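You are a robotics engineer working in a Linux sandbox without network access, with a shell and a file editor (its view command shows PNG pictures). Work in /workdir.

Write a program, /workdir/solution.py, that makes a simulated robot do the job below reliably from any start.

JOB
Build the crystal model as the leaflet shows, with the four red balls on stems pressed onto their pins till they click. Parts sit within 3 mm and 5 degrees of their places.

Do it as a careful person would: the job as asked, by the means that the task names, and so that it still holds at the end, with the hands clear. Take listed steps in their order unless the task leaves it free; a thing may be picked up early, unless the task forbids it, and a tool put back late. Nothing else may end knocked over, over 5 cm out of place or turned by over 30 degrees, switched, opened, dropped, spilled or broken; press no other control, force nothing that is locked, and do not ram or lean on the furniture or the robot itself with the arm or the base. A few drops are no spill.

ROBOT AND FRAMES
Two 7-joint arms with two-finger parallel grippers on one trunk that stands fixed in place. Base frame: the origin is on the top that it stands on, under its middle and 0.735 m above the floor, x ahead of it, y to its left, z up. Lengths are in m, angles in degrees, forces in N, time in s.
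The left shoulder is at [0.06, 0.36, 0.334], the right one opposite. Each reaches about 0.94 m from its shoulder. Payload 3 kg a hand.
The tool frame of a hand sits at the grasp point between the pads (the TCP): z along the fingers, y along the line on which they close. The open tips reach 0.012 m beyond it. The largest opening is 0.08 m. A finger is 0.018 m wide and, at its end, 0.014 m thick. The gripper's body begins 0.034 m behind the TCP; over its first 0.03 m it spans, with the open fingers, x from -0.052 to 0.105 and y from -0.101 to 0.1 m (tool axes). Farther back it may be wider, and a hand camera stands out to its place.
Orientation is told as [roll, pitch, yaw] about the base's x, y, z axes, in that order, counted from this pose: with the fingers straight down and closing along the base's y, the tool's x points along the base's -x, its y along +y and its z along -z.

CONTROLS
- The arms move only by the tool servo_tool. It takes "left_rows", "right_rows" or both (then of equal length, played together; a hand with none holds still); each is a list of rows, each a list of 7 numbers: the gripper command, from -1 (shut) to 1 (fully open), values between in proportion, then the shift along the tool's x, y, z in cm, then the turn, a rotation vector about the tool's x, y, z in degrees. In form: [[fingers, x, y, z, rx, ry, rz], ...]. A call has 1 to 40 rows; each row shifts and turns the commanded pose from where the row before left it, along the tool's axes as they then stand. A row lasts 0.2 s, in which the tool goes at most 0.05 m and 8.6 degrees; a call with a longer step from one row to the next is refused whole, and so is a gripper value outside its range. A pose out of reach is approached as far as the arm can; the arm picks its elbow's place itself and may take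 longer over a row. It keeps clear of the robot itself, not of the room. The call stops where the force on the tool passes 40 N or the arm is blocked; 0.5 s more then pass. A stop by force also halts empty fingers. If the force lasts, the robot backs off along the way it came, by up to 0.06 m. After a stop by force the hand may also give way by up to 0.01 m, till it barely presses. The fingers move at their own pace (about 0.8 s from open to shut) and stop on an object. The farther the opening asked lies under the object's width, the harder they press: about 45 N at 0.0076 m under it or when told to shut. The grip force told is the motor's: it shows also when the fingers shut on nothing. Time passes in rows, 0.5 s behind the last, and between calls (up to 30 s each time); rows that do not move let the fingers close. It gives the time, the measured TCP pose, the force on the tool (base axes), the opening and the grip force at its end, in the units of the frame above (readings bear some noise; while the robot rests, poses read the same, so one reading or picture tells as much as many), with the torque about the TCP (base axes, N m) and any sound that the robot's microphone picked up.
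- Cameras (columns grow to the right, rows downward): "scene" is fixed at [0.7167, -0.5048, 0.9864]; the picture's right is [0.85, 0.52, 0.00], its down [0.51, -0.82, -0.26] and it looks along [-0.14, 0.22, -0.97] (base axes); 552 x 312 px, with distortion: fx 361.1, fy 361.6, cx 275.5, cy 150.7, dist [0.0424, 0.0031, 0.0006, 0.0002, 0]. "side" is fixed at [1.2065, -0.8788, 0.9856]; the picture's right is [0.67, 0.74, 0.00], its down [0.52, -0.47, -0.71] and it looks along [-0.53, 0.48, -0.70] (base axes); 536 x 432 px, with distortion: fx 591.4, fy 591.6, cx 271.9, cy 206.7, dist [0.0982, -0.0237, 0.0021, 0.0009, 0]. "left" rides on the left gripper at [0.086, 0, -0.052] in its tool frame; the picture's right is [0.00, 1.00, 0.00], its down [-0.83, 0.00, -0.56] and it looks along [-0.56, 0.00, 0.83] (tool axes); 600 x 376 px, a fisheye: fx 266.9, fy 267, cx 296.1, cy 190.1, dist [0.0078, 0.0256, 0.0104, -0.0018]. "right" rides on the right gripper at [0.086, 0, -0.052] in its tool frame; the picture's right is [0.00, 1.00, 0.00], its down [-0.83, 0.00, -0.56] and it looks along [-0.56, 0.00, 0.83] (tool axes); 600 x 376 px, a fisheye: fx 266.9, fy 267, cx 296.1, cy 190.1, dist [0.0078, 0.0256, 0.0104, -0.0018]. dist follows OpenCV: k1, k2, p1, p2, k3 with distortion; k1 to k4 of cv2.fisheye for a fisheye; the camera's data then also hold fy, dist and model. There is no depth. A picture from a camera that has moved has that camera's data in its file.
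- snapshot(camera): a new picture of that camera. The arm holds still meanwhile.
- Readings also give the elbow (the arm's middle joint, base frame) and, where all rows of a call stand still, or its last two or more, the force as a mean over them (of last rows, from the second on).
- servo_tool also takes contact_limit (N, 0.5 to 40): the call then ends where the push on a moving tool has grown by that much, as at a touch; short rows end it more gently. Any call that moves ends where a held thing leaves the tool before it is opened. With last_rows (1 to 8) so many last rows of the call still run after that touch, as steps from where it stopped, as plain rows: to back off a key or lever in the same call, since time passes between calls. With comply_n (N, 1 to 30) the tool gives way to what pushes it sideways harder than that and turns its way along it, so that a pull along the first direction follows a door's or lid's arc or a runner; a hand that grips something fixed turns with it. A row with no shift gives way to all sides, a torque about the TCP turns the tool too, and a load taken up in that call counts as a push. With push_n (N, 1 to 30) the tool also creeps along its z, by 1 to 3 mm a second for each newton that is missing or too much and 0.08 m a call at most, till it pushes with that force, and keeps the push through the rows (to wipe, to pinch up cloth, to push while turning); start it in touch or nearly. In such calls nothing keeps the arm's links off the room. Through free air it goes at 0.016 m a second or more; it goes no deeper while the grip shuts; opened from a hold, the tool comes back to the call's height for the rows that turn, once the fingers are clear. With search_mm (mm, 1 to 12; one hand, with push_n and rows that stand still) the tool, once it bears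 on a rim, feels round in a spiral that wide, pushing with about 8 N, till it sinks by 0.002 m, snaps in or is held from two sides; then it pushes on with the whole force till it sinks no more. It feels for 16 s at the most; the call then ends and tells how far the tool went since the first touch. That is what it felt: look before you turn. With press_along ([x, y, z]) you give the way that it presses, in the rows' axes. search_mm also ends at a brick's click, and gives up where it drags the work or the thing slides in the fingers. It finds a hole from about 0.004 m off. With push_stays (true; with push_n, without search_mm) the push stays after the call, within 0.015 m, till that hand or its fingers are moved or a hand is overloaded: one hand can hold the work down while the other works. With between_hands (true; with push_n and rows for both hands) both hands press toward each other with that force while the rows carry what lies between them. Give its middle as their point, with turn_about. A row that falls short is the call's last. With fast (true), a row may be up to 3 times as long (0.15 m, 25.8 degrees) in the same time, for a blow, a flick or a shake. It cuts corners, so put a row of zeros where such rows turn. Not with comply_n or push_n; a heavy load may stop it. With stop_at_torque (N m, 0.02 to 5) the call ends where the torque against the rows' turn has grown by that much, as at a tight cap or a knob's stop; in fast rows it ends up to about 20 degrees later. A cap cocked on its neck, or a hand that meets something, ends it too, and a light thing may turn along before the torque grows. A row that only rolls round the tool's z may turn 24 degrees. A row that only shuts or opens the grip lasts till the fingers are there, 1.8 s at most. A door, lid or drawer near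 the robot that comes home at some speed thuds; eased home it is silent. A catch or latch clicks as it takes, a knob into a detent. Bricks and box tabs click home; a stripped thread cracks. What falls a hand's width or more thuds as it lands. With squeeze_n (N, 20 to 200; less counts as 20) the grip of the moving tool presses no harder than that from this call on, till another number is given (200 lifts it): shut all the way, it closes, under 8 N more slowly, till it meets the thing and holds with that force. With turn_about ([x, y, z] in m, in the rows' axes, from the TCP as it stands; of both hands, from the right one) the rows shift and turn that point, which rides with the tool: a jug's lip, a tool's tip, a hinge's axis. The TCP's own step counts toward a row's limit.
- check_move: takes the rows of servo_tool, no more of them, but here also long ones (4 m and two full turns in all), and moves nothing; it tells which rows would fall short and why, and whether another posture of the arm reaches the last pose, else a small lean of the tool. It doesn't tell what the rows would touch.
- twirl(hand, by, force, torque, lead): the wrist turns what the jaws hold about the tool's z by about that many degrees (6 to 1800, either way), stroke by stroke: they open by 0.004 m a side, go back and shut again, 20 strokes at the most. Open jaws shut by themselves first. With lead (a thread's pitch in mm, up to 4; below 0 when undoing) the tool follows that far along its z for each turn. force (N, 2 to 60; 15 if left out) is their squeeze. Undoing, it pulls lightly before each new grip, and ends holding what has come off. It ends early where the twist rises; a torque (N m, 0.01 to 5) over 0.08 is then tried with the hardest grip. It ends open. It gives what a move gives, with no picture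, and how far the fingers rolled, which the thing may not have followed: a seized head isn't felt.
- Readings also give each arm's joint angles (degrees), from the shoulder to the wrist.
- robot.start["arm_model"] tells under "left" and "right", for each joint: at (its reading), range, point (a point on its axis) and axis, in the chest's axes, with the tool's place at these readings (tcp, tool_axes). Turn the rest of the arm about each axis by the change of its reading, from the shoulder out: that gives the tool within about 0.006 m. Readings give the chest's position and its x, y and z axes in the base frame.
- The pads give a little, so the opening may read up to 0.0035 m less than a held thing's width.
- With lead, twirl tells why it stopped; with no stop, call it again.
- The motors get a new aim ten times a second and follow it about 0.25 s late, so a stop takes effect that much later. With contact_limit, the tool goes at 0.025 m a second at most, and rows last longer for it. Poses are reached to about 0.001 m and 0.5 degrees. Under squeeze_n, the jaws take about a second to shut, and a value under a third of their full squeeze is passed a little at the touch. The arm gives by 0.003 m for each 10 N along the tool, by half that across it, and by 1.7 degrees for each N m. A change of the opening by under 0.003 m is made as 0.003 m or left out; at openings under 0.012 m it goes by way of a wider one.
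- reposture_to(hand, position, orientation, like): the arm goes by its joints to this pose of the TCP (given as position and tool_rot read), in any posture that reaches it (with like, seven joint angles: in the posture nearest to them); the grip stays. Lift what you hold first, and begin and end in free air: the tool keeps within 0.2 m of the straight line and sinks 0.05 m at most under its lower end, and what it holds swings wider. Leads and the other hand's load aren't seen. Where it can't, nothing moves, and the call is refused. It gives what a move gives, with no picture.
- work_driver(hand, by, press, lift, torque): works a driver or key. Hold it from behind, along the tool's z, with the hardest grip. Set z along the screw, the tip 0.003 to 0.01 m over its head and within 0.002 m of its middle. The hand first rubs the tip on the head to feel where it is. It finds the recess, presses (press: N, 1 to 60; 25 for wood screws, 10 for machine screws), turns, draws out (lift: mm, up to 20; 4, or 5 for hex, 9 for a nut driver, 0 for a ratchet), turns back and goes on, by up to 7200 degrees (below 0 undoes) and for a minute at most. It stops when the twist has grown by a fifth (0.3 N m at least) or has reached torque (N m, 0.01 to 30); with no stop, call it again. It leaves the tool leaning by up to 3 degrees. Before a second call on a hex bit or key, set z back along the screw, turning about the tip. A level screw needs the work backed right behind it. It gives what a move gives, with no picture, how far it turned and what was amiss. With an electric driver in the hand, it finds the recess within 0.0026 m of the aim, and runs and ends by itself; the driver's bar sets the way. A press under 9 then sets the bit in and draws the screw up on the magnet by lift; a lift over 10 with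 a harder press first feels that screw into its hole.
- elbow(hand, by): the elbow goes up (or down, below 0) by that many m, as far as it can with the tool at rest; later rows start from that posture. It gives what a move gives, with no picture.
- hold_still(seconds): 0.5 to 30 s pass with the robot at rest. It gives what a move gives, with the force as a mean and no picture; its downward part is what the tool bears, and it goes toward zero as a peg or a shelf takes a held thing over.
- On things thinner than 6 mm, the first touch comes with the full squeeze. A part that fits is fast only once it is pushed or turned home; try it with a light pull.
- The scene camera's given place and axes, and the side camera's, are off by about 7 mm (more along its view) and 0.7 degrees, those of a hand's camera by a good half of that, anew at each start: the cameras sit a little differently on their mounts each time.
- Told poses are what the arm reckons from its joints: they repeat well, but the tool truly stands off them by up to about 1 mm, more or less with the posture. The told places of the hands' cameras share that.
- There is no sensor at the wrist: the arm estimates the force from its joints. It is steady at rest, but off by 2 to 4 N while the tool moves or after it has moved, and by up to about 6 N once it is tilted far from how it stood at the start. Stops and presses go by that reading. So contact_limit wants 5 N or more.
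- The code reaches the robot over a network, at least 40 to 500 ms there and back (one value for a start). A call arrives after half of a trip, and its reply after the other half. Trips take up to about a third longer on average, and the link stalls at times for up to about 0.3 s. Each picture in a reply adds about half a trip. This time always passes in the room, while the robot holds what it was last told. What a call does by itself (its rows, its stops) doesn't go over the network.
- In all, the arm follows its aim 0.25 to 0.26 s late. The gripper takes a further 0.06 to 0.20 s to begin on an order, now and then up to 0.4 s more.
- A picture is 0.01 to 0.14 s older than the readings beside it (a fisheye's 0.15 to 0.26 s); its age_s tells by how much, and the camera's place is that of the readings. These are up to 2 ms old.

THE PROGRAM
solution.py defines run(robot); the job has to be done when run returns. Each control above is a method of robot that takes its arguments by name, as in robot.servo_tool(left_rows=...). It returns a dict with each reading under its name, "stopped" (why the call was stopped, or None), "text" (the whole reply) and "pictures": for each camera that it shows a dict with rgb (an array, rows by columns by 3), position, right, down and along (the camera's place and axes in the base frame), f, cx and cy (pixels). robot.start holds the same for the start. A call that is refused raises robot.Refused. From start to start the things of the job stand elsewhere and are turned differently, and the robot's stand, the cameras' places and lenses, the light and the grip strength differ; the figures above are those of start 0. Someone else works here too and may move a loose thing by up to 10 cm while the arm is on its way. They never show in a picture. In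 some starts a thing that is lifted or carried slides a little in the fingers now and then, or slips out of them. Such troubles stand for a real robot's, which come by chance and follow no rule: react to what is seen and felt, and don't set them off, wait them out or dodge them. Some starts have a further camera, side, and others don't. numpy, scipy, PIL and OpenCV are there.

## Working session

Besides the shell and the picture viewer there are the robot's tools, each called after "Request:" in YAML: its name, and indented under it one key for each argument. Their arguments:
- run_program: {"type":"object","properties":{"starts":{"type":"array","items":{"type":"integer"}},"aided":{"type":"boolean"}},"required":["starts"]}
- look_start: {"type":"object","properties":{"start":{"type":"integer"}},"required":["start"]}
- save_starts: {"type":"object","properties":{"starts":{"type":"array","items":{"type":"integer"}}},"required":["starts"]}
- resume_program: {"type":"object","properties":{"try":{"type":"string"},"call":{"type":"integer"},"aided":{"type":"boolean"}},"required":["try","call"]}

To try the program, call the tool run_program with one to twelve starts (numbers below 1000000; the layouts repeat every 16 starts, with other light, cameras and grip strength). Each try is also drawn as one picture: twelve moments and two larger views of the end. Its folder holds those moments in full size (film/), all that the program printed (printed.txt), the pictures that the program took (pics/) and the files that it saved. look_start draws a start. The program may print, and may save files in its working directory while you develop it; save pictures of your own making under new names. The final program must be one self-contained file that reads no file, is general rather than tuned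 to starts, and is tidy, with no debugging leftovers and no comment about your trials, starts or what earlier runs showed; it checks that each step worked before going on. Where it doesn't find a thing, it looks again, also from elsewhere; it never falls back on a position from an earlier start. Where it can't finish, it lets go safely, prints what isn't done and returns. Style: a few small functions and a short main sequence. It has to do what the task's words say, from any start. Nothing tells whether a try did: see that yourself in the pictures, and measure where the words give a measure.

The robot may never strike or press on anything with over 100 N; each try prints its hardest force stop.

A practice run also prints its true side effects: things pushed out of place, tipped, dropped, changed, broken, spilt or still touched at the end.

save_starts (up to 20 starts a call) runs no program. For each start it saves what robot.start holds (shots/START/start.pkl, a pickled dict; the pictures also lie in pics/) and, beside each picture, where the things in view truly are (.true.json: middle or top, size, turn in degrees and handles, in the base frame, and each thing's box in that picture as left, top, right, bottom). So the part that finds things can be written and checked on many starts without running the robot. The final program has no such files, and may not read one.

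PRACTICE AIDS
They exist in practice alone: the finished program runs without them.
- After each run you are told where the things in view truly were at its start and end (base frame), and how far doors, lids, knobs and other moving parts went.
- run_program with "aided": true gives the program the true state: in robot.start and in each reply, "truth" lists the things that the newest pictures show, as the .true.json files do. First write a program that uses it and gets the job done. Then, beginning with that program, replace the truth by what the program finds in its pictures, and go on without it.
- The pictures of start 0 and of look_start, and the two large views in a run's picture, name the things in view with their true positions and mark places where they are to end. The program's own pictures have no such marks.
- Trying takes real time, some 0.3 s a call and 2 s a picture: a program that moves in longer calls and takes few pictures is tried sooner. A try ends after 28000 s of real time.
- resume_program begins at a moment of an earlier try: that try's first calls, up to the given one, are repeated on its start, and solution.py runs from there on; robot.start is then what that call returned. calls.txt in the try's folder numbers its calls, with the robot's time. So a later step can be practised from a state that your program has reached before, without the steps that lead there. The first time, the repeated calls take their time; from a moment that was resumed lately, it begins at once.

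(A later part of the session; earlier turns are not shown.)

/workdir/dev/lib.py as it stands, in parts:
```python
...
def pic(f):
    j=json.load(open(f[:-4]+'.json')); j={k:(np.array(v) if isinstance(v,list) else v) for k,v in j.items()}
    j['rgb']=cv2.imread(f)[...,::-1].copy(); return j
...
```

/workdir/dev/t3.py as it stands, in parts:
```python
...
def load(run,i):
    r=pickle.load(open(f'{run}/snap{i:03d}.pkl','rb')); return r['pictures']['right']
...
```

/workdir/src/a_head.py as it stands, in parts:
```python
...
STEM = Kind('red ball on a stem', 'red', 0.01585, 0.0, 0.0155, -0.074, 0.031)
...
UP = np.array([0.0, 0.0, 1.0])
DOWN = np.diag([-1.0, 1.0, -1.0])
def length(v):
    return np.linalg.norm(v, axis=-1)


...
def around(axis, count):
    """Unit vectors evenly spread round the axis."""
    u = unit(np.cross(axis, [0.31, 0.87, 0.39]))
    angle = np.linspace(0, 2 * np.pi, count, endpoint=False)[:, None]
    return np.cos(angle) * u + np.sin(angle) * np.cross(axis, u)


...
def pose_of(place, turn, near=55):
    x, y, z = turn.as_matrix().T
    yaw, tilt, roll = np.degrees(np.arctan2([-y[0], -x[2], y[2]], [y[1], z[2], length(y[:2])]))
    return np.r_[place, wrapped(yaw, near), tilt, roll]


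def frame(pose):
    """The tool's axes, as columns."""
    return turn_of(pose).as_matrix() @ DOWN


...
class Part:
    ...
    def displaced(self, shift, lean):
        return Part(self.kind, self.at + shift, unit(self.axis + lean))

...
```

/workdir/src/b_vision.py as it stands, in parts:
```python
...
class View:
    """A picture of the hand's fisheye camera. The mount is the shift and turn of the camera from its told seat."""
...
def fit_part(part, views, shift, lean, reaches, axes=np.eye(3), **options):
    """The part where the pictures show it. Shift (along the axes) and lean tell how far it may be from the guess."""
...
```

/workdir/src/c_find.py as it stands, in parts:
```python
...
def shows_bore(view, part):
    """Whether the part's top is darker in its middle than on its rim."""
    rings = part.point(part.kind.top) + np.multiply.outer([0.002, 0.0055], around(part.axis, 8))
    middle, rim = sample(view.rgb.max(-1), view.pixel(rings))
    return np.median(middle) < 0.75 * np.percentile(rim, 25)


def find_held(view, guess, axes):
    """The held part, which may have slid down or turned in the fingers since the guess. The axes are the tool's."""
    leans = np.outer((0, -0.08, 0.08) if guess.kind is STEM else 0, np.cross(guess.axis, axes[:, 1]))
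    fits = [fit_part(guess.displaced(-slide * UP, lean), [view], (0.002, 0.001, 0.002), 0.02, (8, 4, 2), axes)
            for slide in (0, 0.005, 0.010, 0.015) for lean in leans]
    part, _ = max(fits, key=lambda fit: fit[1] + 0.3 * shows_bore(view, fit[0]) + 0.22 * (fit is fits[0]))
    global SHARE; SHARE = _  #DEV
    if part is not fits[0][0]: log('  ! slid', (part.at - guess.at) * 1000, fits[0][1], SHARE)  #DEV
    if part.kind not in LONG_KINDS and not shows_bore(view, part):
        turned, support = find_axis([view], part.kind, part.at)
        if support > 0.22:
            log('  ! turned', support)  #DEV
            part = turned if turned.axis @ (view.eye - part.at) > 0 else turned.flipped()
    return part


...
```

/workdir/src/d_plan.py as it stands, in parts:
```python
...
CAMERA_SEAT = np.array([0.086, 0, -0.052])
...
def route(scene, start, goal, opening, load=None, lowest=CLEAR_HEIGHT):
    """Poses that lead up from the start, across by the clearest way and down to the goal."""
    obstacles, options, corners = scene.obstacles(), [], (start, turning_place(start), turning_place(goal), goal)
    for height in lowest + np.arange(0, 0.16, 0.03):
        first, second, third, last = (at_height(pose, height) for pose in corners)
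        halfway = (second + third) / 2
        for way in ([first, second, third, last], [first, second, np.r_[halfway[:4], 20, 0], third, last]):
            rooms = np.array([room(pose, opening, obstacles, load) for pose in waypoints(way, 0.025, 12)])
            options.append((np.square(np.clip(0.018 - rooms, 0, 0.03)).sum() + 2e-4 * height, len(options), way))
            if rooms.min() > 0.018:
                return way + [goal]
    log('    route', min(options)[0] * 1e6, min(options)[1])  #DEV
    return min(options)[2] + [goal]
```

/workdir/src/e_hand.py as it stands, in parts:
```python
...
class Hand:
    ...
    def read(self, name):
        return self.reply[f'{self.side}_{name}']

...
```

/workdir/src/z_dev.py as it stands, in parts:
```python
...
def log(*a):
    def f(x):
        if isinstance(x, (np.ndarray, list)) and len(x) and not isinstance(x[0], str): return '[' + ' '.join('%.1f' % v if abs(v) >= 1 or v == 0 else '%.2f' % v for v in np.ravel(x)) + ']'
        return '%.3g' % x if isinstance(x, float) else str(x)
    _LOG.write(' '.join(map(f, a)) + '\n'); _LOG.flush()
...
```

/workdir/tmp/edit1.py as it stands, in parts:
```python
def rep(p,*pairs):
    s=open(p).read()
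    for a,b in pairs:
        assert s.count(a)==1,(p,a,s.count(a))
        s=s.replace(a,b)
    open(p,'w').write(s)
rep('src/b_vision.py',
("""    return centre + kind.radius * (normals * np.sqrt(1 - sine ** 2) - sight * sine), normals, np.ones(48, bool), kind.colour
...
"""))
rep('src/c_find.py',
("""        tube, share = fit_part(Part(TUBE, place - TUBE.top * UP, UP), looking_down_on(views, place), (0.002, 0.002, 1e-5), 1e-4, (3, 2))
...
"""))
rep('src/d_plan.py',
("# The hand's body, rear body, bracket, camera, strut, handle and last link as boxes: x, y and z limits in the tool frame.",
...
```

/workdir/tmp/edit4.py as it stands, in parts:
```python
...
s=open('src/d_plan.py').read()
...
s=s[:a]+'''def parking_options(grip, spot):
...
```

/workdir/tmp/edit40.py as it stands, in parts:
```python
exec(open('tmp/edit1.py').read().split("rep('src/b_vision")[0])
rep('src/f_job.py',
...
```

View /workdir/tmp/m.png

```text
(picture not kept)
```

```bash
cd /workdir; cat src/b_vision.py
```

```text
# ---------------------------------------------------------------- pictures and outline fitting

# Channel mixes that are high inside a thing and low outside it. White parts have none: any edge counts.
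CONTRAST = {'green': (-0.5, 1, -0.5), 'red': (1, -1.6, 0.6), 'blue': (-0.5, -0.5, 1), 'dark': (-0.3, -0.4, -0.3)}
# Channel mixes that tell a bore or a shaft from what lies beside it.
SHADES = {'dark': (-0.5, -0.5, 0), 'blue': (-0.5, -0.5, 1), 'white': (0, 0, 1)}
# How far a part that rests on something may be from where it was seen before.
LEVEL_SHIFT = (0.003, 0.003, 1e-4)


class View:
    """A picture of the hand's fisheye camera. The mount is the shift and turn of the camera from its told seat."""

    def __init__(self, picture, mount):
        self.picture = picture
        self.rgb = picture['rgb'].astype(np.float32)
        self.light = 255 * (self.rgb / 255) ** 1.4
        self.focal = np.array([picture['f'], picture['fy']])
        self.middle = np.array([picture['cx'], picture['cy']])
        self.told = Rotation.from_matrix(np.array([picture[k] for k in ('right', 'down', 'along')]).T).as_matrix()
        self.seat(mount)

    def seat(self, mount):
        self.eye = self.picture['position'] + self.told @ mount[:3]
        self.axes = self.told @ Rotation.from_rotvec(mount[3:]).as_matrix()

    def stretch(self, angle):
        return np.polyval([*self.picture['dist'][::-1], 1], angle ** 2)

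    def pixel(self, points):
        local = (points - self.eye) @ self.axes
        angle = np.minimum(np.arctan2(length(local[..., :2]), local[..., 2]), 1.5)[..., None]
        return self.middle + self.focal * unit(local[..., :2]) * angle * self.stretch(angle)

    def ray(self, pixels):
        flat = (pixels - self.middle) / self.focal
        angle = radius = length(flat)[..., None]
        for _ in range(8):
            angle = radius / self.stretch(angle)
        return np.concatenate([unit(flat) * np.sin(angle), np.cos(angle)], -1) @ self.axes.T

    def shows(self, pixels):
        """Whether pixels lie in the lens's circle and above the strip that the gripper's body covers."""
        rows, columns = self.rgb.shape[:2]
        inside = (pixels > 3).all(-1) & (pixels < [columns - 4, rows - 14]).all(-1)
        return inside & (length((pixels - self.middle) / self.focal) < 1.1)

    def mask(self, colour):
        r, g, b = np.moveaxis(cv2.GaussianBlur(self.rgb, (0, 0), 0.6), -1, 0)
        return {'green': (g > 1.3 * r + 4) & (g > 1.15 * b + 4),
                'red': (r > 1.6 * g + 8) & (r > 1.5 * b) & (g < 1.5 * b + 12),
                'blue': (b > 1.3 * g + 6) & (b > 1.5 * r)}[colour]


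def sample(image, pixels):
    if image.ndim == 3:
        return np.stack([sample(image[..., k], pixels) for k in range(3)], -1)
    return ndimage.map_coordinates(image, [pixels[..., 1], pixels[..., 0]], order=1, mode='nearest')


# An outline is a list of pieces: points, outward normals, which of the points can be seen, and the colour inside.

def ball_outline(kind, centre, eye):
    sight = unit(centre - eye)
    normals = around(sight, 48)
    sine = min(kind.radius / length(centre - eye), 0.9)
    points = centre + kind.radius * (normals * np.sqrt(1 - sine ** 2) - sight * sine)
    return points, normals, np.ones(48, bool), kind.colour


def shaft_outline(spine, radius, eye, colour='white'):
    axis = unit(spine[1] - spine[0])
    side = np.cross(axis, spine[0] - eye)
    sine = min(radius / (length(side) + 1e-9), 0.9)
    inward, outward = sine * np.cross(axis, unit(side)), np.sqrt(1 - sine ** 2) * unit(side)
    normals = np.repeat([inward + outward, inward - outward], len(spine), axis=0)
    return np.vstack([spine, spine]) + radius * normals, normals, np.full(len(normals), sine < 0.7), colour


def end_outline(part, height, eye):
    """The half of a shaft's rim that stands against the background."""
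    normals = around(part.axis, 24)
    points = part.point(height) + TUBE_RADIUS * normals
    facing = np.sign(height) * (eye - points) @ part.axis > 0
    near = (unit(eye - points) * normals).sum(1) > 0
    return points, normals, facing != near, 'blue' if part.kind is BLUE else 'white'


def bore_outline(part, height, eye):
    normals = around(part.axis, 16)
    points = part.point(height) + BORE_RADIUS * normals
    return points, normals, np.sign(height) * unit(eye - points) @ part.axis > 0.3, 'dark'


def part_outline(part, eye):
    kind, centre = part.kind, part.point(part.kind.centre)
    if kind is STEM:
        stalk = part.point(np.linspace(kind.foot + 0.002, -0.02, 12))
        pieces = [shaft_outline(stalk, STALK_RADIUS, eye), end_outline(part, kind.foot, eye)]
    else:
        pieces = [bore_outline(part, kind.top, eye), bore_outline(part, kind.foot, eye)]
    if kind in (TUBE, BLUE):
        shaft = part.point(np.linspace(kind.foot + 0.002, kind.top - 0.002, 12))
        pieces += [shaft_outline(shaft, TUBE_RADIUS, eye, kind.colour),
                   end_outline(part, kind.top, eye), end_outline(part, kind.foot, eye)]
    if kind is TUBE:
        return pieces
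    for points, _, seen, colour in pieces:
        sight = unit(points - eye)
        behind = (((points - centre) * sight).sum(1) > 0) | (colour == kind.colour)
        seen &= ~(behind & (length(np.cross(centre - eye, sight)) < kind.radius))
    return pieces + [ball_outline(kind, centre, eye)]


def plate_outline(plate, eye):
    """The plate's upper edges, where they stand against the table, and its rods."""
    pieces = []
    run = np.linspace(-0.92, 0.92, 32) * PLATE_HALF
    for x, y in ((1, 0), (0, 1), (-1, 0), (0, -1)):
        normal = on_plate((0, 0, plate[2]), x, y, 0.0)
        seen = (eye[:2] - plate[:2]) @ normal[:2] < PLATE_HALF
        points = on_plate(plate, x * PLATE_HALF + y * run, y * PLATE_HALF + x * run, PLATE_TOP)
        pieces.append((points, np.tile(normal, (32, 1)), np.full(32, seen), 'dark'))
    for post in CENTRE + CORNERS:
        spine = on_plate(plate, post.x, post.y, np.linspace(0.05, post.tip - 0.003, 14))
        pieces.append(shaft_outline(spine, ROD_RADIUS, eye))
    return pieces


def unhidden(outline, eye, spheres):
    """The outline less the points that lie in or behind the spheres."""
    for points, _, seen, _ in outline:
        sights, towards = unit(points - eye), spheres[:, :3] - eye
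        nearest = np.clip(sights @ towards.T, 0, length(points - eye)[:, None])
        seen &= (length(towards - nearest[..., None] * sights[:, None]) > spheres[:, 3] + 0.001).all(1)
    return outline


def edge_profiles(view, piece, reach):
    """Edge strength along the picture normals of an outline piece, out to `reach` pixels either way."""
    points, normals, seen, colour = piece
    pixels = view.pixel(points)
    ways = unit(view.pixel(points + 1e-4 * normals) - pixels)
    steps = np.arange(-reach - 1.25, reach + 1.3, 0.5)
    colours = sample(view.light, pixels[:, None] + ways[:, None] * steps[:, None])
    change = colours[:, :-3] - colours[:, 3:]
    strength = change @ CONTRAST[colour] if colour in CONTRAST and reach > 2 else length(change) * 0.6
    return pixels, ways, seen & view.shows(pixels), strength / (colours.mean((1, 2))[:, None] + 45)


def find_edges(view, outline, reach):
    """For each outline point: the nearest strong edge, its normal, whether there is one, and whether it is in view."""
    found = []
    for piece in outline:
        pixels, ways, seen, strength = edge_profiles(view, piece, reach)
        offsets = (np.arange(strength.shape[1]) - (strength.shape[1] - 1) / 2) * 0.5
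        best = (strength * (1 - 0.4 * (offsets / reach) ** 2))[:, 1:-1].argmax(1) + 1
        left, peak, right = (strength[np.arange(len(best)), best + k] for k in (-1, 0, 1))
        shift = offsets[best] + 0.25 * np.clip((right - left) / np.maximum(2 * peak - left - right, 1e-6), -2, 2)
        sharp = (peak > 0.045) & (peak > 0.97 * np.maximum(left, right))
        found.append((pixels + ways * shift[:, None], ways, seen & sharp, seen))
    return [np.concatenate(column) for column in zip(*found)]


def edge_errors(view, outline, edges):
    targets, ways, found, _ = edges
    return ((view.pixel(np.concatenate([piece[0] for piece in outline])) - targets) * ways).sum(1)[found]


def fit_outline(outline_of, start, spread, views, reaches, cover=np.zeros((0, 4))):
    """Moves the parameters until the outline lies on the pictures' edges. Gives them and the share that does."""
    values = np.array(start, float)
    for reach in reaches:
        edges = [find_edges(view, unhidden(outline_of(values, view.eye), view.eye, cover), reach) for view in views]

        def errors(x):
            return [edge_errors(view, outline_of(x, view.eye), e) for view, e in zip(views, edges)]

        def costs(x):
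            pixels = np.concatenate(errors(x))
            return np.r_[pixels / (1 + (4 * pixels / reach) ** 2) ** 0.45, (x - start) / spread]

        values = least_squares(costs, values, x_scale=spread, max_nfev=12).x
    close = sum((abs(error) < 1).sum() for error in errors(values))
    return values, close / max(sum(e[3].sum() for e in edges), 24)


def fit_part(part, views, shift, lean, reaches, axes=np.eye(3), **options):
    """The part where the pictures show it. Shift (along the axes) and lean tell how far it may be from the guess."""
    u, v = around(part.axis, 4)[:2]

    def posed(x):
        return part.displaced(axes @ x[:3], x[3] * u + x[4] * v)

    start, spread = np.zeros(5), np.r_[np.broadcast_to(shift, 3), lean, lean]
    values, share = fit_outline(lambda x, eye: part_outline(posed(x), eye), start, spread, views, reaches, **options)
    return posed(values), share


def fit_ball(kind, centre, views, reaches):
    return fit_outline(lambda x, eye: [ball_outline(kind, x, eye)], centre, np.full(3, 0.03), views, reaches)


def fit_plate(plate, views, reaches, **options):
    return fit_outline(plate_outline, plate, np.array([0.002, 0.002, 0.01]), views, reaches, **options)


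def fit_nearby(fit_from):
    """A fit from where the thing is expected or, if that one is poor, the best from some places round it."""
    best = fit_from(np.zeros(3))
    for shift in 0.004 * around(UP, 6) if best[1] < 0.6 else []:
        other = fit_from(shift)
        if other[1] > best[1] + 0.1: log('  ! nearby', best[1], other[1])  #DEV
        best = other if other[1] > best[1] + 0.1 else best
    return best
```

```bash
cd /workdir; cat > dev/stats.py <<'E'
import re,glob,sys,collections,numpy as np
shares=collections.defaultdict(list); tries=collections.defaultdict(collections.Counter)
for f in sorted(sum((glob.glob(f'/workdir/runs/{r}_*/log.txt') for r in sys.argv[1:]),[])):
    for blk in open(f).read().split('\n== ')[1:]:
        L=blk.split('\n'); kind=L[0].split(' Post')[0].split(' ',1)[1]
        n=sum('down to' in l for l in L); tries[kind][n]+=1
        if n>1: print(f.split('/')[3],L[0][:22],[l.split()[2] for l in L if 'down to' in l],[l[l.index('[',l.index(']')):l.index('cost')] for l in L if l.startswith('  plan')][-1:])
        for i,l in enumerate(L):
            if l.startswith('    grip'): shares[kind].append((float(l.split('share')[1].split()[0]),f.split('/')[3],L[i+1].split()[0]))
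for k in tries: print(k,dict(tries[k]),np.percentile([s[0] for s in shares[k]],[0,1,5,25,50]).round(2))
print(sorted(shares['red ball on a stem'])[:45])
E
python3 dev/stats.py 014 015 020 024 027
```

```text
014_start47 3 green ball Post(x=-0 ['187', '148'] ['[50.4 -0.0 0.0] short 0 ']
014_start47 9 red ball on a stem P ['108', '107', '97.9'] ['[42.5 50.0 0.0] short 0 ']
014_start48 0 red ball Post(x=0.0, ['176', '143'] ['[45.2 -0.0 0.0] short 3.01 ']
014_start51 15 green ball Post(x=- ['187', '152'] ['[50.9 -0.0 0.0] short 0 ']
014_start53 13 spacer tube Post(x= ['168', '122'] ['[-1.8 70.0 -0.00] short 8.19 ']
014_start54 1 green ball Post(x=-0 ['187', '148'] ['[34.1 -0.0 0.0] short 0 ']
014_start57 9 red ball on a stem P ['109', '109', '97.3'] ['[49.4 -0.0 0.0] short 0 ']
015_start58 15 green ball Post(x=- ['187', '152'] ['[44.5 -0.0 0.0] short 0 ']
015_start58 17 green ball Post(x=- ['166', '158'] ['[-43.9 -26.8 0.00] short 0 ']
015_start66 2 green ball Post(x=0. ['187', '148'] ['[38.3 -0.0 0.0] short 0 ']
015_start66 17 green ball Post(x=- ['188', '189', '152'] ['[171.1 42.0 0.00] short 3.01 ']
015_start71 17 green ball Post(x=- ['189', '188', '152'] ['[183.8 39.0 -0.00] short 6.01 ']
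015_start74 9 red ball on a stem P ['109', '109', '97.6'] ['[47.3 50.0 0.0] short 0 ']
020_start112 17 green ball Post(x=- ['187', '152'] ['[158.3 20.0 0.0] short 3.01 ']
020_start114 0 red ball Post(x=0.0, ['176', '138'] ['[44.2 -0.0 0.0] short 3.01 ']
020_start117 14 red ball Post(x=0.0 ['175', '152'] ['[40.2 -0.0 0.0] short 3.01 ']
020_start122 9 red ball on a stem P ['97.3', '96.8', '97.1'] ['[47.3 50.0 -0.00] short 0 ']
024_start127 8 red ball on a stem P ['109', '110', '97.8'] ['[49.4 50.0 0.0] short 0 ']
024_start130 9 red ball on a stem P ['109', '109', '97.4'] ['[40.9 50.0 0.0] short 0 ']
024_start132 9 red ball on a stem P ['109', '109', '97.1'] ['[43.1 50.0 0.0] short 0 ']
024_start134 8 red ball on a stem P ['97.4', '96.9', '97.6'] ['[46.2 50.0 -0.00] short 0 ']
027_start135 6 red ball on a stem P ['97', '97.2', '97.4', '96.9', '96.6', '96.7', '97.7'] ['[-36.6 -0.00 -15.0] short 0 ']
027_start136 0 red ball Post(x=0.0, ['176', '138'] ['[102.5 -0.0 0.0] short 3.01 ']
027_start136 7 red ball on a stem P ['97.9', '96.7', '97', '96.1', '97.4'] ['[57.6 -0.0 10.0] short 0 ']
027_start137 0 red ball Post(x=0.0, ['176', '148'] ['[38.8 -0.0 0.0] short 3.01 ']
027_start137 14 red ball Post(x=0.0 ['176', '152'] ['[-35.6 -0.0 0.0] short 3.01 ']
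027_start139 8 red ball on a stem P ['110', '110', '97.7'] ['[58.3 50.0 0.0] short 0 ']
red ball {1: 110, 2: 6} [0.61 0.65 0.69 0.73 0.77]
green ball {1: 452, 2: 7, 3: 2, 0: 3} [0.55 0.59 0.67 0.75 0.8 ]
blue ball {1: 57, 0: 2} [0.43 0.49 0.52 0.56 0.6 ]
red ball on a stem {1: 217, 3: 9, 7: 1, 5: 1} [0.47 0.54 0.7  0.8  0.84]
spacer tube {1: 227, 2: 1} [0.48 0.55 0.61 0.67 0.72]
[(0.474, '027_start136', '#34'), (0.488, '027_start135', '#22'), (0.5, '027_start135', '#28'), (0.513, '027_start136', '#33'), (0.518, '027_start135', '#21'), (0.524, '027_start135', '#25'), (0.531, '027_start136', '#31'), (0.542, '027_start136', '#30'), (0.548, '027_start135', '#26'), (0.56, '027_start135', '#23'), (0.583, '027_start135', '#24'), (0.583, '027_start135', '#29'), (0.59, '015_start60', '#30'), (0.59, '027_start136', '#32'), (0.595, '027_start135', '#27'), (0.602, '020_start116', '#30'), (0.625, '020_start122', '#40'), (0.631, '027_start135', '#30'), (0.637, '027_start141', '#28'), (0.651, '024_start125', '#22'), (0.662, '014_start56', '#30'), (0.663, '014_start52', '#22'), (0.667, '020_start122', '#39'), (0.675, '014_start55', '#24'), (0.675, '024_start128', '#22'), (0.687, '020_start116', '#28'), (0.687, '020_start122', '#24'), (0.687, '024_start125', '#28'), (0.69, '020_start122', '#22'), (0.698, '027_start135', '#46'), (0.699, '015_start60', '#20'), (0.699, '015_start85', '#22'), (0.699, '024_start126', '#28'), (0.701, '024_start131', '#25'), (0.702, '015_start59', '#24'), (0.702, '020_start120', '#28'), (0.702, '020_start123', '#22'), (0.702, '024_start128', '#30'), (0.708, '014_start55', '#33'), (0.708, '027_start136', '#49'), (0.711, '020_start122', '#20'), (0.711, '024_start127', '#24'), (0.711, '024_start128', '#28'), (0.711, '024_start131', '#31'), (0.714, '014_start50', '#22')]
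```

```bash
cd /workdir; ls runs/027_start135/pics | head -30 | tr '\n' ' '; cat runs/027_start135/pics/$(ls runs/027_start135/pics | grep right.json | sed -n 30p); grep calib runs/027_start135/log.txt; ls tmp/cal_* | tr '\n' ' '
```

```text
000_left.json 000_left.png 000_right.json 000_right.png 000_scene.json 000_scene.png 000_side.json 000_side.png 006_right.json 006_right.png 009_right.json 009_right.png 011_right.json 011_right.png 014_right.json 014_right.png 016_right.json 016_right.png 018_right.json 018_right.png 021_right.json 021_right.png 023_right.json 023_right.png 026_right.json 026_right.png 028_right.json 028_right.png 039_right.json 039_right.png {"position": [0.5616, -0.3703, 0.2586], "right": [-0.8664, 0.4993, 0.0007], "down": [0.4118, 0.7137, 0.5665], "along": [0.2823, 0.4911, -0.824], "f": 266.9, "cx": 296.1, "cy": 190.1, "fy": 267.0, "dist": [0.0078, 0.0256, 0.0104, -0.0018], "model": "fisheye", "age_s": 0.244}calib 104 14 [1.2 1.5 2.4] [0.06 0.24 -0.35] 0.616
tmp/cal_008_start0.pkl tmp/cal_008_start15.pkl tmp/cal_011_start16.pkl tmp/cal_011_start17.pkl tmp/cal_011_start18.pkl tmp/cal_011_start19.pkl tmp/cal_011_start20.pkl tmp/cal_011_start21.pkl tmp/cal_011_start22.pkl tmp/cal_011_start23.pkl tmp/cal_011_start30.pkl tmp/cal_011_start31.pkl tmp/cal_012_start40.pkl tmp/cal_012_start41.pkl tmp/cal_012_start42.pkl tmp/cal_012_start43.pkl tmp/cal_017_start111.pkl tmp/cal_022_start100.pkl tmp/cal_022_start101.pkl tmp/cal_022_start103.pkl tmp/cal_022_start104.pkl tmp/cal_022_start105.pkl tmp/cal_022_start114.pkl tmp/cal_023_start100.pkl tmp/cal_023_start103.pkl tmp/cal_023_start106.pkl tmp/cal_023_start107.pkl tmp/cal_023_start108.pkl tmp/cal_023_start109.pkl 
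```

```bash
cd /workdir; cat > dev/t35.py <<'E'
exec(open('/workdir/dev/lib.py').read())
import re, multiprocessing as mp
_LOG=open('/dev/null','w')
def tool_of(v):
    cam=np.array([[0,1,0],[-0.829,0,-0.559],[-0.559,0,0.829]]).T
    F=v.told@np.linalg.inv(cam); F=Rotation.from_matrix(F).as_matrix()
    return pose_of(v.picture['position']-F@CAMERA_SEAT,Rotation.from_matrix(F@DOWN))
def cases(run):
    m=re.search(r'calib \d+ \d+ \[(.*?)\] \[(.*?)\]',open(f'/workdir/runs/{run}/log.txt').read())
    mount=np.r_[np.array(m[1].split(),float)/1000,np.radians(np.array(m[2].split(),float))]
    for f in sorted(glob.glob(f'/workdir/runs/{run}/pics/*_right.png')):
        j=json.load(open(f[:-4]+'.json')); j={k:(np.array(v) if isinstance(v,list) else v) for k,v in j.items()}; j['rgb']=np.zeros((1,1,3))
        pose=tool_of(View(j,mount))
        if abs(pose[:2]-[0.55,-0.24]).max()<0.075 and (abs(pose[2]-0.116)<0.008 or abs(pose[2]-0.264)<0.008):
            yield f,View(pic(f),mount),pose
def leans_round(axis): return np.vstack([0.08 * around(axis, 6), 0.18 * around(axis, 8)])
def one(run):
    out=[]
    for f,view,pose in cases(run):
        guess=Part(STEM,pose[:3],UP); axes=frame(pose)
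        fit=lambda part: fit_part(part,[view],(0.002,0.001,0.002),0.02,(8,4,2),axes)
        first=fit(guess); first=fit(Part(STEM,first[0].at,UP))
        fits=[fit(first[0].displaced(0,l)) for l in leans_round(UP)]
        best=max(fits,key=lambda f:f[1])
        d=lambda p: np.degrees(np.cross(UP,p.axis)@axes).round(1)
        out.append((f.split('/')[3],f.split('/')[-1][:3],round(pose[2]*1000),round(pose[4]),round(first[1],2),d(first[0]),round(best[1],2),d(best[0])))
    return out
if __name__=='__main__':
    runs=[d.split('/')[-1] for r in sys.argv[1:] for d in sorted(glob.glob(f'/workdir/runs/{r}*')) if 'calib' in open(d+'/log.txt').read()]
    with mp.Pool() as p: R=sum(p.map(one,runs),[])
    pickle.dump(R,open('t35.pkl','wb'))
    print(len(R))
    for r in sorted(R,key=lambda r:r[4]-r[6])[:60]: print(*r)
E
time python3 dev/t35.py 027 024 020 014_start57
```

```text
384
027_start136 300 117 0 0.57 [-0.1  0.2  0. ] 0.87 [-12.2   3.2  -0. ]
027_start136 286 117 0 0.54 [ 0.3  0.1 -0. ] 0.81 [-6.9  0.3  0. ]
027_start135 175 264 -1 0.52 [-0.6 -0.   0. ] 0.77 [-7.3 -1.2  0.1]
027_start135 206 265 0 0.58 [0.5 0.1 0. ] 0.81 [-10.5   4.7   0.1]
014_start57 191 263 30 0.07 [ 0.2 -0.1  0.1] 0.29 [-3.6  0.2 -2.1]
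027_start135 178 119 0 0.54 [-0.4 -0.1  0. ] 0.74 [ -5.8 -10.1   0. ]
027_start135 192 118 0 0.51 [ 0.4 -0.5 -0. ] 0.7 [-8.6 -3.8 -0. ]
027_start136 026 261 0 0.17 [ 0.  0. -0.] 0.34 [ 8.9 -4.6 -0. ]
027_start135 210 118 0 0.56 [-0.1 -0.5 -0. ] 0.73 [-10.5   4.1   0.1]
027_start141 026 260 0 0.15 [-0.3 -0.6  0. ] 0.31 [-5.9 -0.3  0. ]
024_start135 194 264 30 0.25 [-0.1  0.7 -0. ] 0.41 [3.9 1.8 2.2]
027_start136 317 115 1 0.5 [-0.7 -0.7 -0. ] 0.65 [-12.6  -4.6  -0.3]
024_start126 026 259 0 0.19 [-0.6  1.1  0. ] 0.34 [ 5.2  0.  -0. ]
027_start137 196 265 30 0.1 [-0.5 -0.1 -0.3] 0.25 [ 7.3 -4.7  4.2]
020_start121 155 263 30 0.14 [0.2 0.3 0.1] 0.28 [ 1.3 -2.7  0.8]
020_start112 026 259 0 0.27 [ 0.3 -0.6 -0. ] 0.41 [ 1.5 -9.4 -0. ]
027_start135 156 263 30 0.26 [-0.1  0.2 -0.1] 0.39 [-8.   4.6 -4.7]
027_start135 224 117 1 0.54 [-0.4 -0.6 -0. ] 0.67 [-10.9   3.8   0. ]
024_start134 362 259 30 0.19 [ 0.2 -0.4  0.1] 0.32 [ 0.5 -3.1  0.3]
027_start135 026 260 0 0.16 [ 0.4 -0.6 -0. ] 0.28 [  4.9 -10.1  -0. ]
024_start131 192 265 30 0.16 [0.1 0.1 0. ] 0.28 [-3.9  0.5 -2.2]
027_start140 026 260 0 0.2 [-0.1 -0.   0. ] 0.32 [-7.7  4.9 -0. ]
027_start138 151 264 30 0.17 [ 0.2 -0.2  0.1] 0.29 [3.9 8.9 2.2]
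027_start135 242 118 2 0.52 [ 0.3 -0.1  0. ] 0.63 [-10.2  -2.2  -0.4]
027_start137 026 259 0 0.19 [0.5 0.1 0. ] 0.3 [ 3.4 -8.8  0. ]
027_start140 152 264 30 0.19 [ 0.2 -0.1  0.1] 0.3 [-8.5 -3.7 -4.9]
024_start128 026 260 0 0.31 [ 0.5 -0.6  0. ] 0.42 [ 1.3 -3.8  0. ]
014_start57 026 260 0 0.14 [0.7 0.  0. ] 0.25 [9.6 3.8 0. ]
024_start125 026 260 0 0.16 [-0.4  0.3  0. ] 0.26 [-2.2 -3.8  0. ]
024_start127 026 260 0 0.12 [-0.4 -0.   0. ] 0.22 [-4.2 -3.6  0. ]
027_start129 026 260 0 0.19 [ 1.   0.2 -0. ] 0.29 [-4.3  0.6  0. ]
020_start119 026 260 0 0.19 [ 0.5 -0.4 -0. ] 0.29 [-8.9  4.   0. ]
027_start138 025 260 0 0.19 [-0.1  0.5 -0. ] 0.28 [-4.6  1.7  0. ]
024_start135 026 260 0 0.19 [ 0.2 -0.3 -0. ] 0.28 [-7.6  3.4  0. ]
027_start146 026 260 0 0.13 [-0.  -0.1  0. ] 0.22 [-4.  -2.3  0. ]
024_start125 153 263 20 0.23 [-0.3 -0.6 -0.1] 0.32 [-7.6 -6.  -2.8]
024_start130 026 260 0 0.16 [-0.2  0.1  0. ] 0.25 [ 2.9  3.6 -0. ]
027_start135 239 264 2 0.6 [ 0.3 -0.1  0. ] 0.68 [-11.1   4.   -0.1]
027_start142 026 259 0 0.19 [-0.3  0.2  0. ] 0.27 [ 2.2 -3.4 -0. ]
024_start124 149 265 30 0.19 [0. 1. 0.] 0.27 [-3.1 -1.4 -1.8]
024_start133 152 264 30 0.18 [0.1 1.2 0. ] 0.26 [-2.7 11.4 -1.6]
020_start116 026 260 0 0.17 [ 0.4 -0.3  0. ] 0.25 [ 2.7 -9.1  0. ]
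020_start117 149 263 30 0.17 [ 0.2 -0.2  0.1] 0.25 [ 3.4 -2.2  1.9]
027_start129 156 264 30 0.29 [-0.1  0.7 -0.1] 0.36 [ 3.2 -9.   1.9]
020_start120 152 263 10 0.26 [-0.5  0.2 -0.1] 0.33 [-0.1 -3.6 -0. ]
020_start120 026 261 0 0.14 [ 0.1  0.6 -0. ] 0.21 [10.2 -3.3  0. ]
024_start125 176 117 0 0.61 [-0.   0.3  0. ] 0.67 [  1.3 -10.   -0.3]
020_start122 026 260 0 0.27 [-0.1 -0.8  0. ] 0.33 [-8.4  3.2  0. ]
027_start135 259 117 2 0.57 [-0.4 -0.3 -0. ] 0.62 [-10.2  -3.7  -0.5]
027_start146 153 264 30 0.23 [0.1 0.2 0.1] 0.28 [3.9 1.6 2.2]
027_start142 154 263 10 0.26 [ 0.1 -0.5  0. ] 0.31 [-0.9 -3.1 -0.1]
020_start113 153 263 30 0.26 [-0.2  0.8 -0.1] 0.31 [ 2.5 -8.7  1.3]
027_start136 330 113 2 0.47 [-0.2 -0.8  0. ] 0.51 [ 4.   8.4 -0. ]
027_start144 026 259 0 0.24 [ 0.8 -0.6 -0. ] 0.28 [ 2.  -9.4 -0.1]
024_start127 292 263 47 0.77 [0. 0. 0.] 0.81 [5.8 2.6 6.5]
024_start132 178 117 0 0.71 [-0.5 -0.2  0. ] 0.75 [-0.6 -4.4 -0.1]
024_start135 212 264 0 0.84 [ 0.2 -0.1 -0. ] 0.88 [ 0.4 -0.3  0. ]
020_start118 150 264 20 0.29 [ 0.8 -0.8  0.3] 0.33 [ 1.2 -4.1  0.4]
024_start133 026 260 0 0.19 [-0.1  0.5  0. ] 0.23 [-4.7  0.9  0. ]
020_start122 152 264 30 0.16 [-0.2 -0.6 -0.1] 0.2 [-3.1 -3.3 -1.8]
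real	5m14.539s
user	9m48.946s
sys	0m1.176s
```

```bash
cd /workdir; cat > tmp/edit41.py <<'E'
exec(open('tmp/edit1.py').read().split("rep('src/b_vision")[0])
rep('src/c_find.py',
("""    leans = np.outer((0, -0.08, 0.08) if guess.kind is STEM else 0, np.cross(guess.axis, axes[:, 1]))
    fits = [fit_part(guess.displaced(-slide * UP, lean), [view], (0.002, 0.001, 0.002), 0.02, (8, 4, 2), axes)
            for slide in (0, 0.005, 0.010, 0.015) for lean in leans]
    part, _ = max(fits, key=lambda fit: fit[1] + 0.3 * shows_bore(view, fit[0]) + 0.22 * (fit is fits[0]))
    global SHARE; SHARE = _  #DEV
    if part is not fits[0][0]: log('  ! slid', (part.at - guess.at) * 1000, fits[0][1], SHARE)  #DEV
""","""    def fit_from(part):
        return fit_part(part, [view], (0.002, 0.001, 0.002), 0.02, (8, 4, 2), axes)

    fits = [fit_from(guess.displaced(-slide * UP, 0)) for slide in (0, 0.005, 0.010, 0.015)]
    part, share = max(fits, key=lambda fit: fit[1] + 0.3 * shows_bore(view, fit[0]) + 0.22 * (fit is fits[0]))
    if part is not fits[0][0]: log('  ! slid', (part.at - guess.at) * 1000, fits[0][1], share)  #DEV
    for way in (axes[:, 1], np.cross(part.axis, axes[:, 1])) if part.kind is STEM else ():
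        fits = [(part, share)] + [fit_from(part.displaced(0, lean * way)) for lean in (-0.18, -0.09, 0.09, 0.18)]
        part, share = max(fits, key=lambda fit: fit[1] + 0.11 * (fit is fits[0]))
        if part is not fits[0][0]: log('  ! leans', np.degrees(np.cross(guess.axis, part.axis) @ axes), fits[0][1], share)  #DEV
    global SHARE; SHARE = share  #DEV
"""))
rep('src/d_plan.py',
("""        halfway = (second + third) / 2
        for way in ([first, second, third, last], [first, second, np.r_[halfway[:4], 20, 0], third, last]):
""","""        for steep in ([], [(second + third) / 2], [second, third]):
            way = [first, second, *(np.r_[pose[:4], 20, 0] for pose in steep), third, last]
"""))
E
python3 tmp/edit41.py; cat > dev/t36.py <<'E'
exec(open('/workdir/dev/t35.py').read().split("def leans_round")[0])
R=pickle.load(open('t35.pkl','rb')); GOOD={(r[0],r[1]) for r in R if r[4]>0.45}
def one(run):
    out=[]
    for f,view,pose in cases(run):
        if (run,f.split('/')[-1][:3]) not in GOOD: continue
        axes=frame(pose)
        first=fit_part(Part(STEM,pose[:3],UP),[view],(0.002,0.001,0.002),0.02,(8,4,2),axes)
        part=find_held(view,Part(STEM,first[0].at,UP),axes); s1=SHARE
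        again=find_held(view,part,axes)
        d=lambda p: np.degrees(np.cross(UP,p.axis)@axes).round(1)
        out.append((run,f.split('/')[-1][:3],round(pose[2]*1000),round(pose[4]),round(first[1],2),round(s1,2),d(part),round(SHARE,2),d(again)))
    return out
if __name__=='__main__':
    with mp.Pool() as p: R=sum(p.map(one,sorted({r[0] for r in R})),[])
    print(len(R))
    for r in R:
        if length(r[6])>2 or length(r[8])>2 or r[4]<0.62: print(*r)
E
time python3 dev/t36.py; tail -18 src/d_plan.py
```

```text
311
014_start57 210 264 0 0.92 0.92 [3.6 0.1 0. ] 0.88 [3.8 0.1 0. ]
024_start125 176 117 0 0.58 0.61 [-0.   0.3  0. ] 0.64 [-0.1  0.4  0. ]
027_start135 175 264 -1 0.48 0.83 [-7.5 -0.5  0.1] 0.8 [-7.6 -0.6  0.1]
027_start135 178 119 0 0.5 0.67 [-6.8 -0.4  0. ] 0.71 [-7.2 -0.1  0.1]
027_start135 192 118 0 0.52 0.65 [-8.8 -0.3  0. ] 0.65 [-9.   0.4  0. ]
027_start135 206 265 0 0.6 0.83 [-10.7   4.8   0.1] 0.85 [-10.7   4.8   0.1]
027_start135 210 118 0 0.55 0.56 [-0.1 -0.5 -0. ] 0.55 [-0.  -0.6 -0. ]
027_start135 224 117 1 0.51 0.65 [-10.7  -0.1  -0.1] 0.64 [-10.7   0.2  -0.1]
027_start135 239 264 2 0.52 0.6 [ 0.3 -0.1  0. ] 0.6 [0.5 0.  0. ]
027_start135 242 118 2 0.51 0.52 [ 0.3 -0.1  0. ] 0.5 [ 0.4 -0.1  0. ]
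027_start135 256 116 2 0.58 0.63 [-0.3 -0.  -0. ] 0.62 [-0.4  0.1 -0. ]
027_start135 259 117 2 0.49 0.57 [-0.4 -0.3 -0. ] 0.56 [-0.5 -0.6 -0. ]
027_start136 286 117 0 0.57 0.86 [-7.3  0.2  0. ] 0.83 [-7.1  0.1  0. ]
027_start136 300 117 0 0.53 0.86 [-12.3   3.6  -0. ] 0.85 [-12.4   3.2  -0. ]
027_start136 314 262 0 0.59 0.59 [-0.3 -1.2  0. ] 0.6 [-0.3 -1.5  0. ]
027_start136 317 115 1 0.51 0.5 [-0.7 -0.7 -0. ] 0.51 [-0.9 -0.8 -0. ]
027_start136 330 113 2 0.45 0.47 [-0.2 -0.8  0. ] 0.49 [-0. -1.  0.]
027_start138 171 264 0 0.87 0.88 [-2.5  0.3 -0. ] 0.84 [-2.6  0.4 -0. ]
    """The pose moved to a distance from the shoulder at which the hand can turn freely."""
    out = pose[:2] - SHOULDER[:2]
    return np.r_[SHOULDER[:2] + unit(out) * np.clip(length(out), 0.36, 0.72), pose[2:]]


def route(scene, start, goal, opening, load=None, lowest=CLEAR_HEIGHT):
    """Poses that lead up from the start, across by the clearest way and down to the goal."""
    obstacles, options, corners = scene.obstacles(), [], (start, turning_place(start), turning_place(goal), goal)
    for height in lowest + np.arange(0, 0.16, 0.03):
        first, second, third, last = (at_height(pose, height) for pose in corners)
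        for steep in ([], [(second + third) / 2], [second, third]):
            way = [first, second, *(np.r_[pose[:4], 20, 0] for pose in steep), third, last]
            rooms = np.array([room(pose, opening, obstacles, load) for pose in waypoints(way, 0.025, 12)])
            options.append((np.square(np.clip(0.018 - rooms, 0, 0.03)).sum() + 2e-4 * height, len(options), way))
            if rooms.min() > 0.018:
                return way + [goal]
    log('    route', min(options)[0] * 1e6, min(options)[1])  #DEV
    return min(options)[2] + [goal]
real	6m8.823s
user	11m47.662s
sys	0m0.764s
```

```bash
cd /workdir; awk '/^== 9 /,/^== 10 /' runs/014_start57/log.txt | cut -c1-180 | grep -v "#"; awk '/^== 18 /,/survey/' runs/027_start143/log.txt | cut -c1-220 | grep -v "#"
```

```text
== 9 red ball on a stem Post(x=0.0, y=-0.055, tip=0.034) t 501
  plan red ball on a stem [209.9 -191.6 82.0] [33.3 50.0 0.00] short 0 cost 11.8 room 35.5 
    elbow [6.4 0.53] [6.4 0.45] 0.9
    elbow [6.4 0.45] [6.4 0.45] 0.8
    elbow [6.4 0.45] [6.4 0.45] 0.8
    drift [2.2 0.87]
    hover [0.83 0.97 -0.01] share 1 q [40.3 -0.40 2.2 154.3 7.2 75.9 4.0]
    shut [-0.20 -0.39 -0.07] [0.0 2.3 -2.0]
    grip [-0.63 0.38 0.34] axis [-0.00 0.0 -0.00] share 0.958 gap 29
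  setting 4.42 -89.7 0.096
    grip [-0.88 -0.25 -0.27] axis [-0.00 -0.00 -0.00] share 0.896 gap 29
    plate [-0.42 -0.52] -0.0932 share 0.826
    miss [-0.67 -1.5 -1.1] [-0.65 -0.20 -0.20]
    grip [-1.1 -0.24 -0.21] axis [-0.00 0.00 -0.00] share 0.896 gap 29
    plate [0.47 -0.59] 0.0551 share 0.913
    miss [-0.25 -1.6 1.0] [0.15 0.10 0.10]
    move [549.8 -294.0 97.7] [-89.7 50.0 0.10] miss [0.45 0.08 12.1] [-0.15 -0.20 0.00] stopped in row 3 (right hand): the force on the tool changed None [0.10 -0.30 1.8] [14.5 22.
    down to 109 of 96 [0.10 -0.30 1.8]
    grip [-1.2 0.09 0.07] axis [-0.00 0.00 -0.00] share 0.896 gap 29
    plate [0.32 0.11] 0.0178 share 0.882
    miss [-0.06 1.2 0.65] [0.15 0.10 0.10]
    move [549.8 -292.6 98.0] [-89.7 50.0 0.10] miss [0.66 0.46 11.9] [-0.15 -0.20 0.00] stopped in row 3 (right hand): the force on the tool changed None [0.90 1.3 1.5] [14.4 22.5 
    down to 109 of 96 [0.90 1.3 1.5]
  ! side [-2.6 -3.5 -1.4] axis [3.8 0.28 4.5] share 0.74
    elbow [16.3 3.6] [0.20 0.05] 1.4
  setting inf 0 0
  ! parking 6.05 [355.6 -255.4 82.9] [109.6 49.3 9.3] [0.00 -0.00 1.00]
  ! setback: the red ball on a stem has to be gripped another way
    elbow [68.3 36.1] [27.3 6.3] 4
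    elbow [27.3 6.3] [0.80 0.34] 1.6
plate [549.4 -239.4] 0.16 0.739
    filled 0.271
   green ball [860.1 -313.4 26.0] [-0.01 0.01 1.00]
   green ball [865.1 -385.2 26.4] [-0.00 0.01 1.00]
   green ball [932.4 -308.3 25.6] [-0.01 -0.00 1.00]
   green ball [937.3 -380.3 25.8] [-0.01 0.00 1.00]
   red ball on a stem [354.6 -256.5 81.9] [0.0 0.0 1.0]
     red 1.91 0.318
   red ball [711.4 -251.6 20.4] [-0.01 -0.01 1.00]
   tube [356.0 -342.0 80.0] [3.1] 0.752
   tube [311.0 -323.0 80.0] [2.5] 0.802
   tube [221.0 -284.0 80.0] [2.0] 0.831
   tube [177.0 -264.0 80.0] [1.7] 0.734
   tube [412.0 -65.0 80.0] [0.96] 0.285
  ! survey 9 10 False
  plan red ball on a stem [354.6 -256.5 82.0] [49.4 -0.0 0.0] short 0 cost 4.74 room 11.5 
    elbow [5.3 2.1] [0.20 0.03] 1
    drift [0.20 0.03]
    hover [-0.10 0.51 -0.01] share 0.95 q [19.2 -17.5 0.20 171.9 0.10 25.6 -30.0]
    shut [0.51 -0.46 0.41] [1.7 -0.60 1.3]
    grip [0.38 0.57 0.22] axis [0.42 -0.19 -0.00] share 0.857 gap 30.1
  setting 3.74 45.2 0.096
    grip [0.69 0.97 0.07] axis [-0.02 -0.01 -0.00] share 0.798 gap 30.1
    plate [-0.28 0.29] 0.0397 share 0.878
    miss [-0.65 -0.17 0.76] [-0.24 -0.10 -0.20]
    grip [0.23 0.75 0.29] axis [0.27 0.02 0.00] share 0.845 gap 30.1
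    plate [0.32 0.62] -0.0292 share 0.927
    miss [0.36 0.19 -1.2] [-0.24 -0.12 -0.03]
    move [550.3 -293.8 97.3] [45.2 0.18 0.67] miss [-0.56 0.31 0.32] [-0.16 -0.18 -0.17] stopped in row 6 (right hand): the force on the tool changed None [0.10 0.0 2.9] [12.9 16.0
    down to 97.3 of 96 [0.10 0.0 2.9]
    press 95.6 97.5 [-0.80 0.10 7.1] None
    press 93.6 97.4 [-0.60 0.50 11.2] None
    move [549.7 -293.5 91.6] [45.0 0.0 0.50] miss [1.2 0.20 5.7] [0.0 -0.20 0.0] None None [-2.0 0.50 15.7] [12.7 16.2 -4.7 138.1 4.2 26.0 -40.6]
    press 91.6 97.3 [-2.0 0.50 15.7] None
    move [549.7 -293.5 89.6] [45.0 0.0 0.50] miss [1.0 0.0 6.8] [0.0 -0.40 0.0] None snap [-3.0 0.40 18.9] [12.6 16.3 -4.5 138.2 4.5 25.6 -40.8]
    press 89.6 96.4 [-3.0 0.40 18.9] snap
    filled 0.973
== 10 spacer tube Post(x=-0.055, y=0.055, tip=0.17) t 695
== 18 green ball Post(x=0.055, y=0.055, tip=0.17) t 840
  plan green ball [957.1 -345.1 27.0] [181.0 42.0 0.00] short 9.02 cost 25 room 5.33 
    elbow [5.8 53.1] [0.90 10.4] 2.3
    elbow [0.90 10.4] [0.50 4.1] 1.3
    elbow [0.50 4.1] [0.80 2.0] 1
    drift [6.5 8.4]
    redrift [0.70 0.88] [-0.22 -0.55 -0.16]
    hover [-1.5 0.45 -0.00] share 0.656 q [0.50 73.3 0.70 52.9 -1.5 11.8 -179.1]
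    shut [3.2 0.58 7.8] [1.5 -3.2 -0.30] drift [1.0 1.4]
    grip [3.2 0.24 7.5] axis [0.21 -1.1 0.19] share 0.766 gap 39.8
  setting 0.484 60.1 0.151
    move [608.2 -177.1 212.3] [60.1 43.1 0.28] miss [276.4 -168.8 27.6] [120.7 -0.91 -0.43] stopped in row 6 (right hand): the held thing left the tool; thud [-0.70 -4.9 0.60] [0.80 41.7 0.20 87.8 -0.20 8.3 -179.7]
    move [884.6 -345.9 239.9] [180.8 42.2 -0.15] miss [0.10 0.10 0.10] [-0.00 -0.10 -0.00] None thud, thud [-0.30 -4.9 -0.40] [0.80 41.7 0.20 87.7 -0.20 8.5 -179.7]
  ! setback: Setback the green ball is not in the fingers
    elbow [25.3 6.0] [1.1 0.34] 1.8
    elbow [68.4 36.9] [27.3 6.4] 4.1
    elbow [27.3 6.4] [0.90 0.44] 1.8
plate [550.0 -238.6] 0.151 0.452
leaflet 599 [0.62 -0.09 0.0] [-0.01 -0.87 0.50] -0.171 0.22 0.302
    filled 0.208
   tube [509.0 -49.0 80.0] [0.71] 0.249
  ! survey 18 0 False
```

```bash
cd /workdir; awk '/^== 16 /,/^== 17 /' runs/027_start142/log.txt | cut -c1-180; grep -c "! turned" runs/0{14,15,20,24,27}_*/log.txt | grep -v ":0"
```

```text
== 16 green ball Post(x=-0.055, y=-0.055, tip=0.17) t 644
  plan green ball [878.1 -314.1 27.0] [153.2 10.0 -0.00] short 0 cost 4.86 room 8.45 
    route 43.8 0
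    elbow [4.8 1.7] [2.0 0.40] 1
    drift [2.9 1.0]
    hover [-0.60 -1.00 -0.01] share 0.703 q [2.6 66.9 2.9 50.5 -9.3 54.4 -145.1]
      #53 hover
    shut [-0.59 0.14 0.00] [0.40 1.0 -1.1] drift [2.7 1.5]
  ! turned 0.272
    grip [-0.83 0.76 -0.20] axis [0.35 -1.6 0.06] share 0.702 gap 40.3
      #54 grip
  setting 0.373 60.2 0.151
    route 43.7 0
    grip [-0.25 0.13 -0.52] axis [-0.06 0.34 -0.01] share 0.754 gap 39.9
      #55 grip
    plate [-0.19 0.01] -0.105 share 0.938
    miss [-0.21 1.0 -11.4] [-0.27 -0.31 0.10]
    down to 152 of 151 [0.0 -0.10 -2.4]
    filled 0.797
== 17 green ball Post(x=0.055, y=-0.055, tip=0.17) t 678
runs/014_start50/log.txt:2
runs/015_start66/log.txt:1
runs/027_start142/log.txt:1
```

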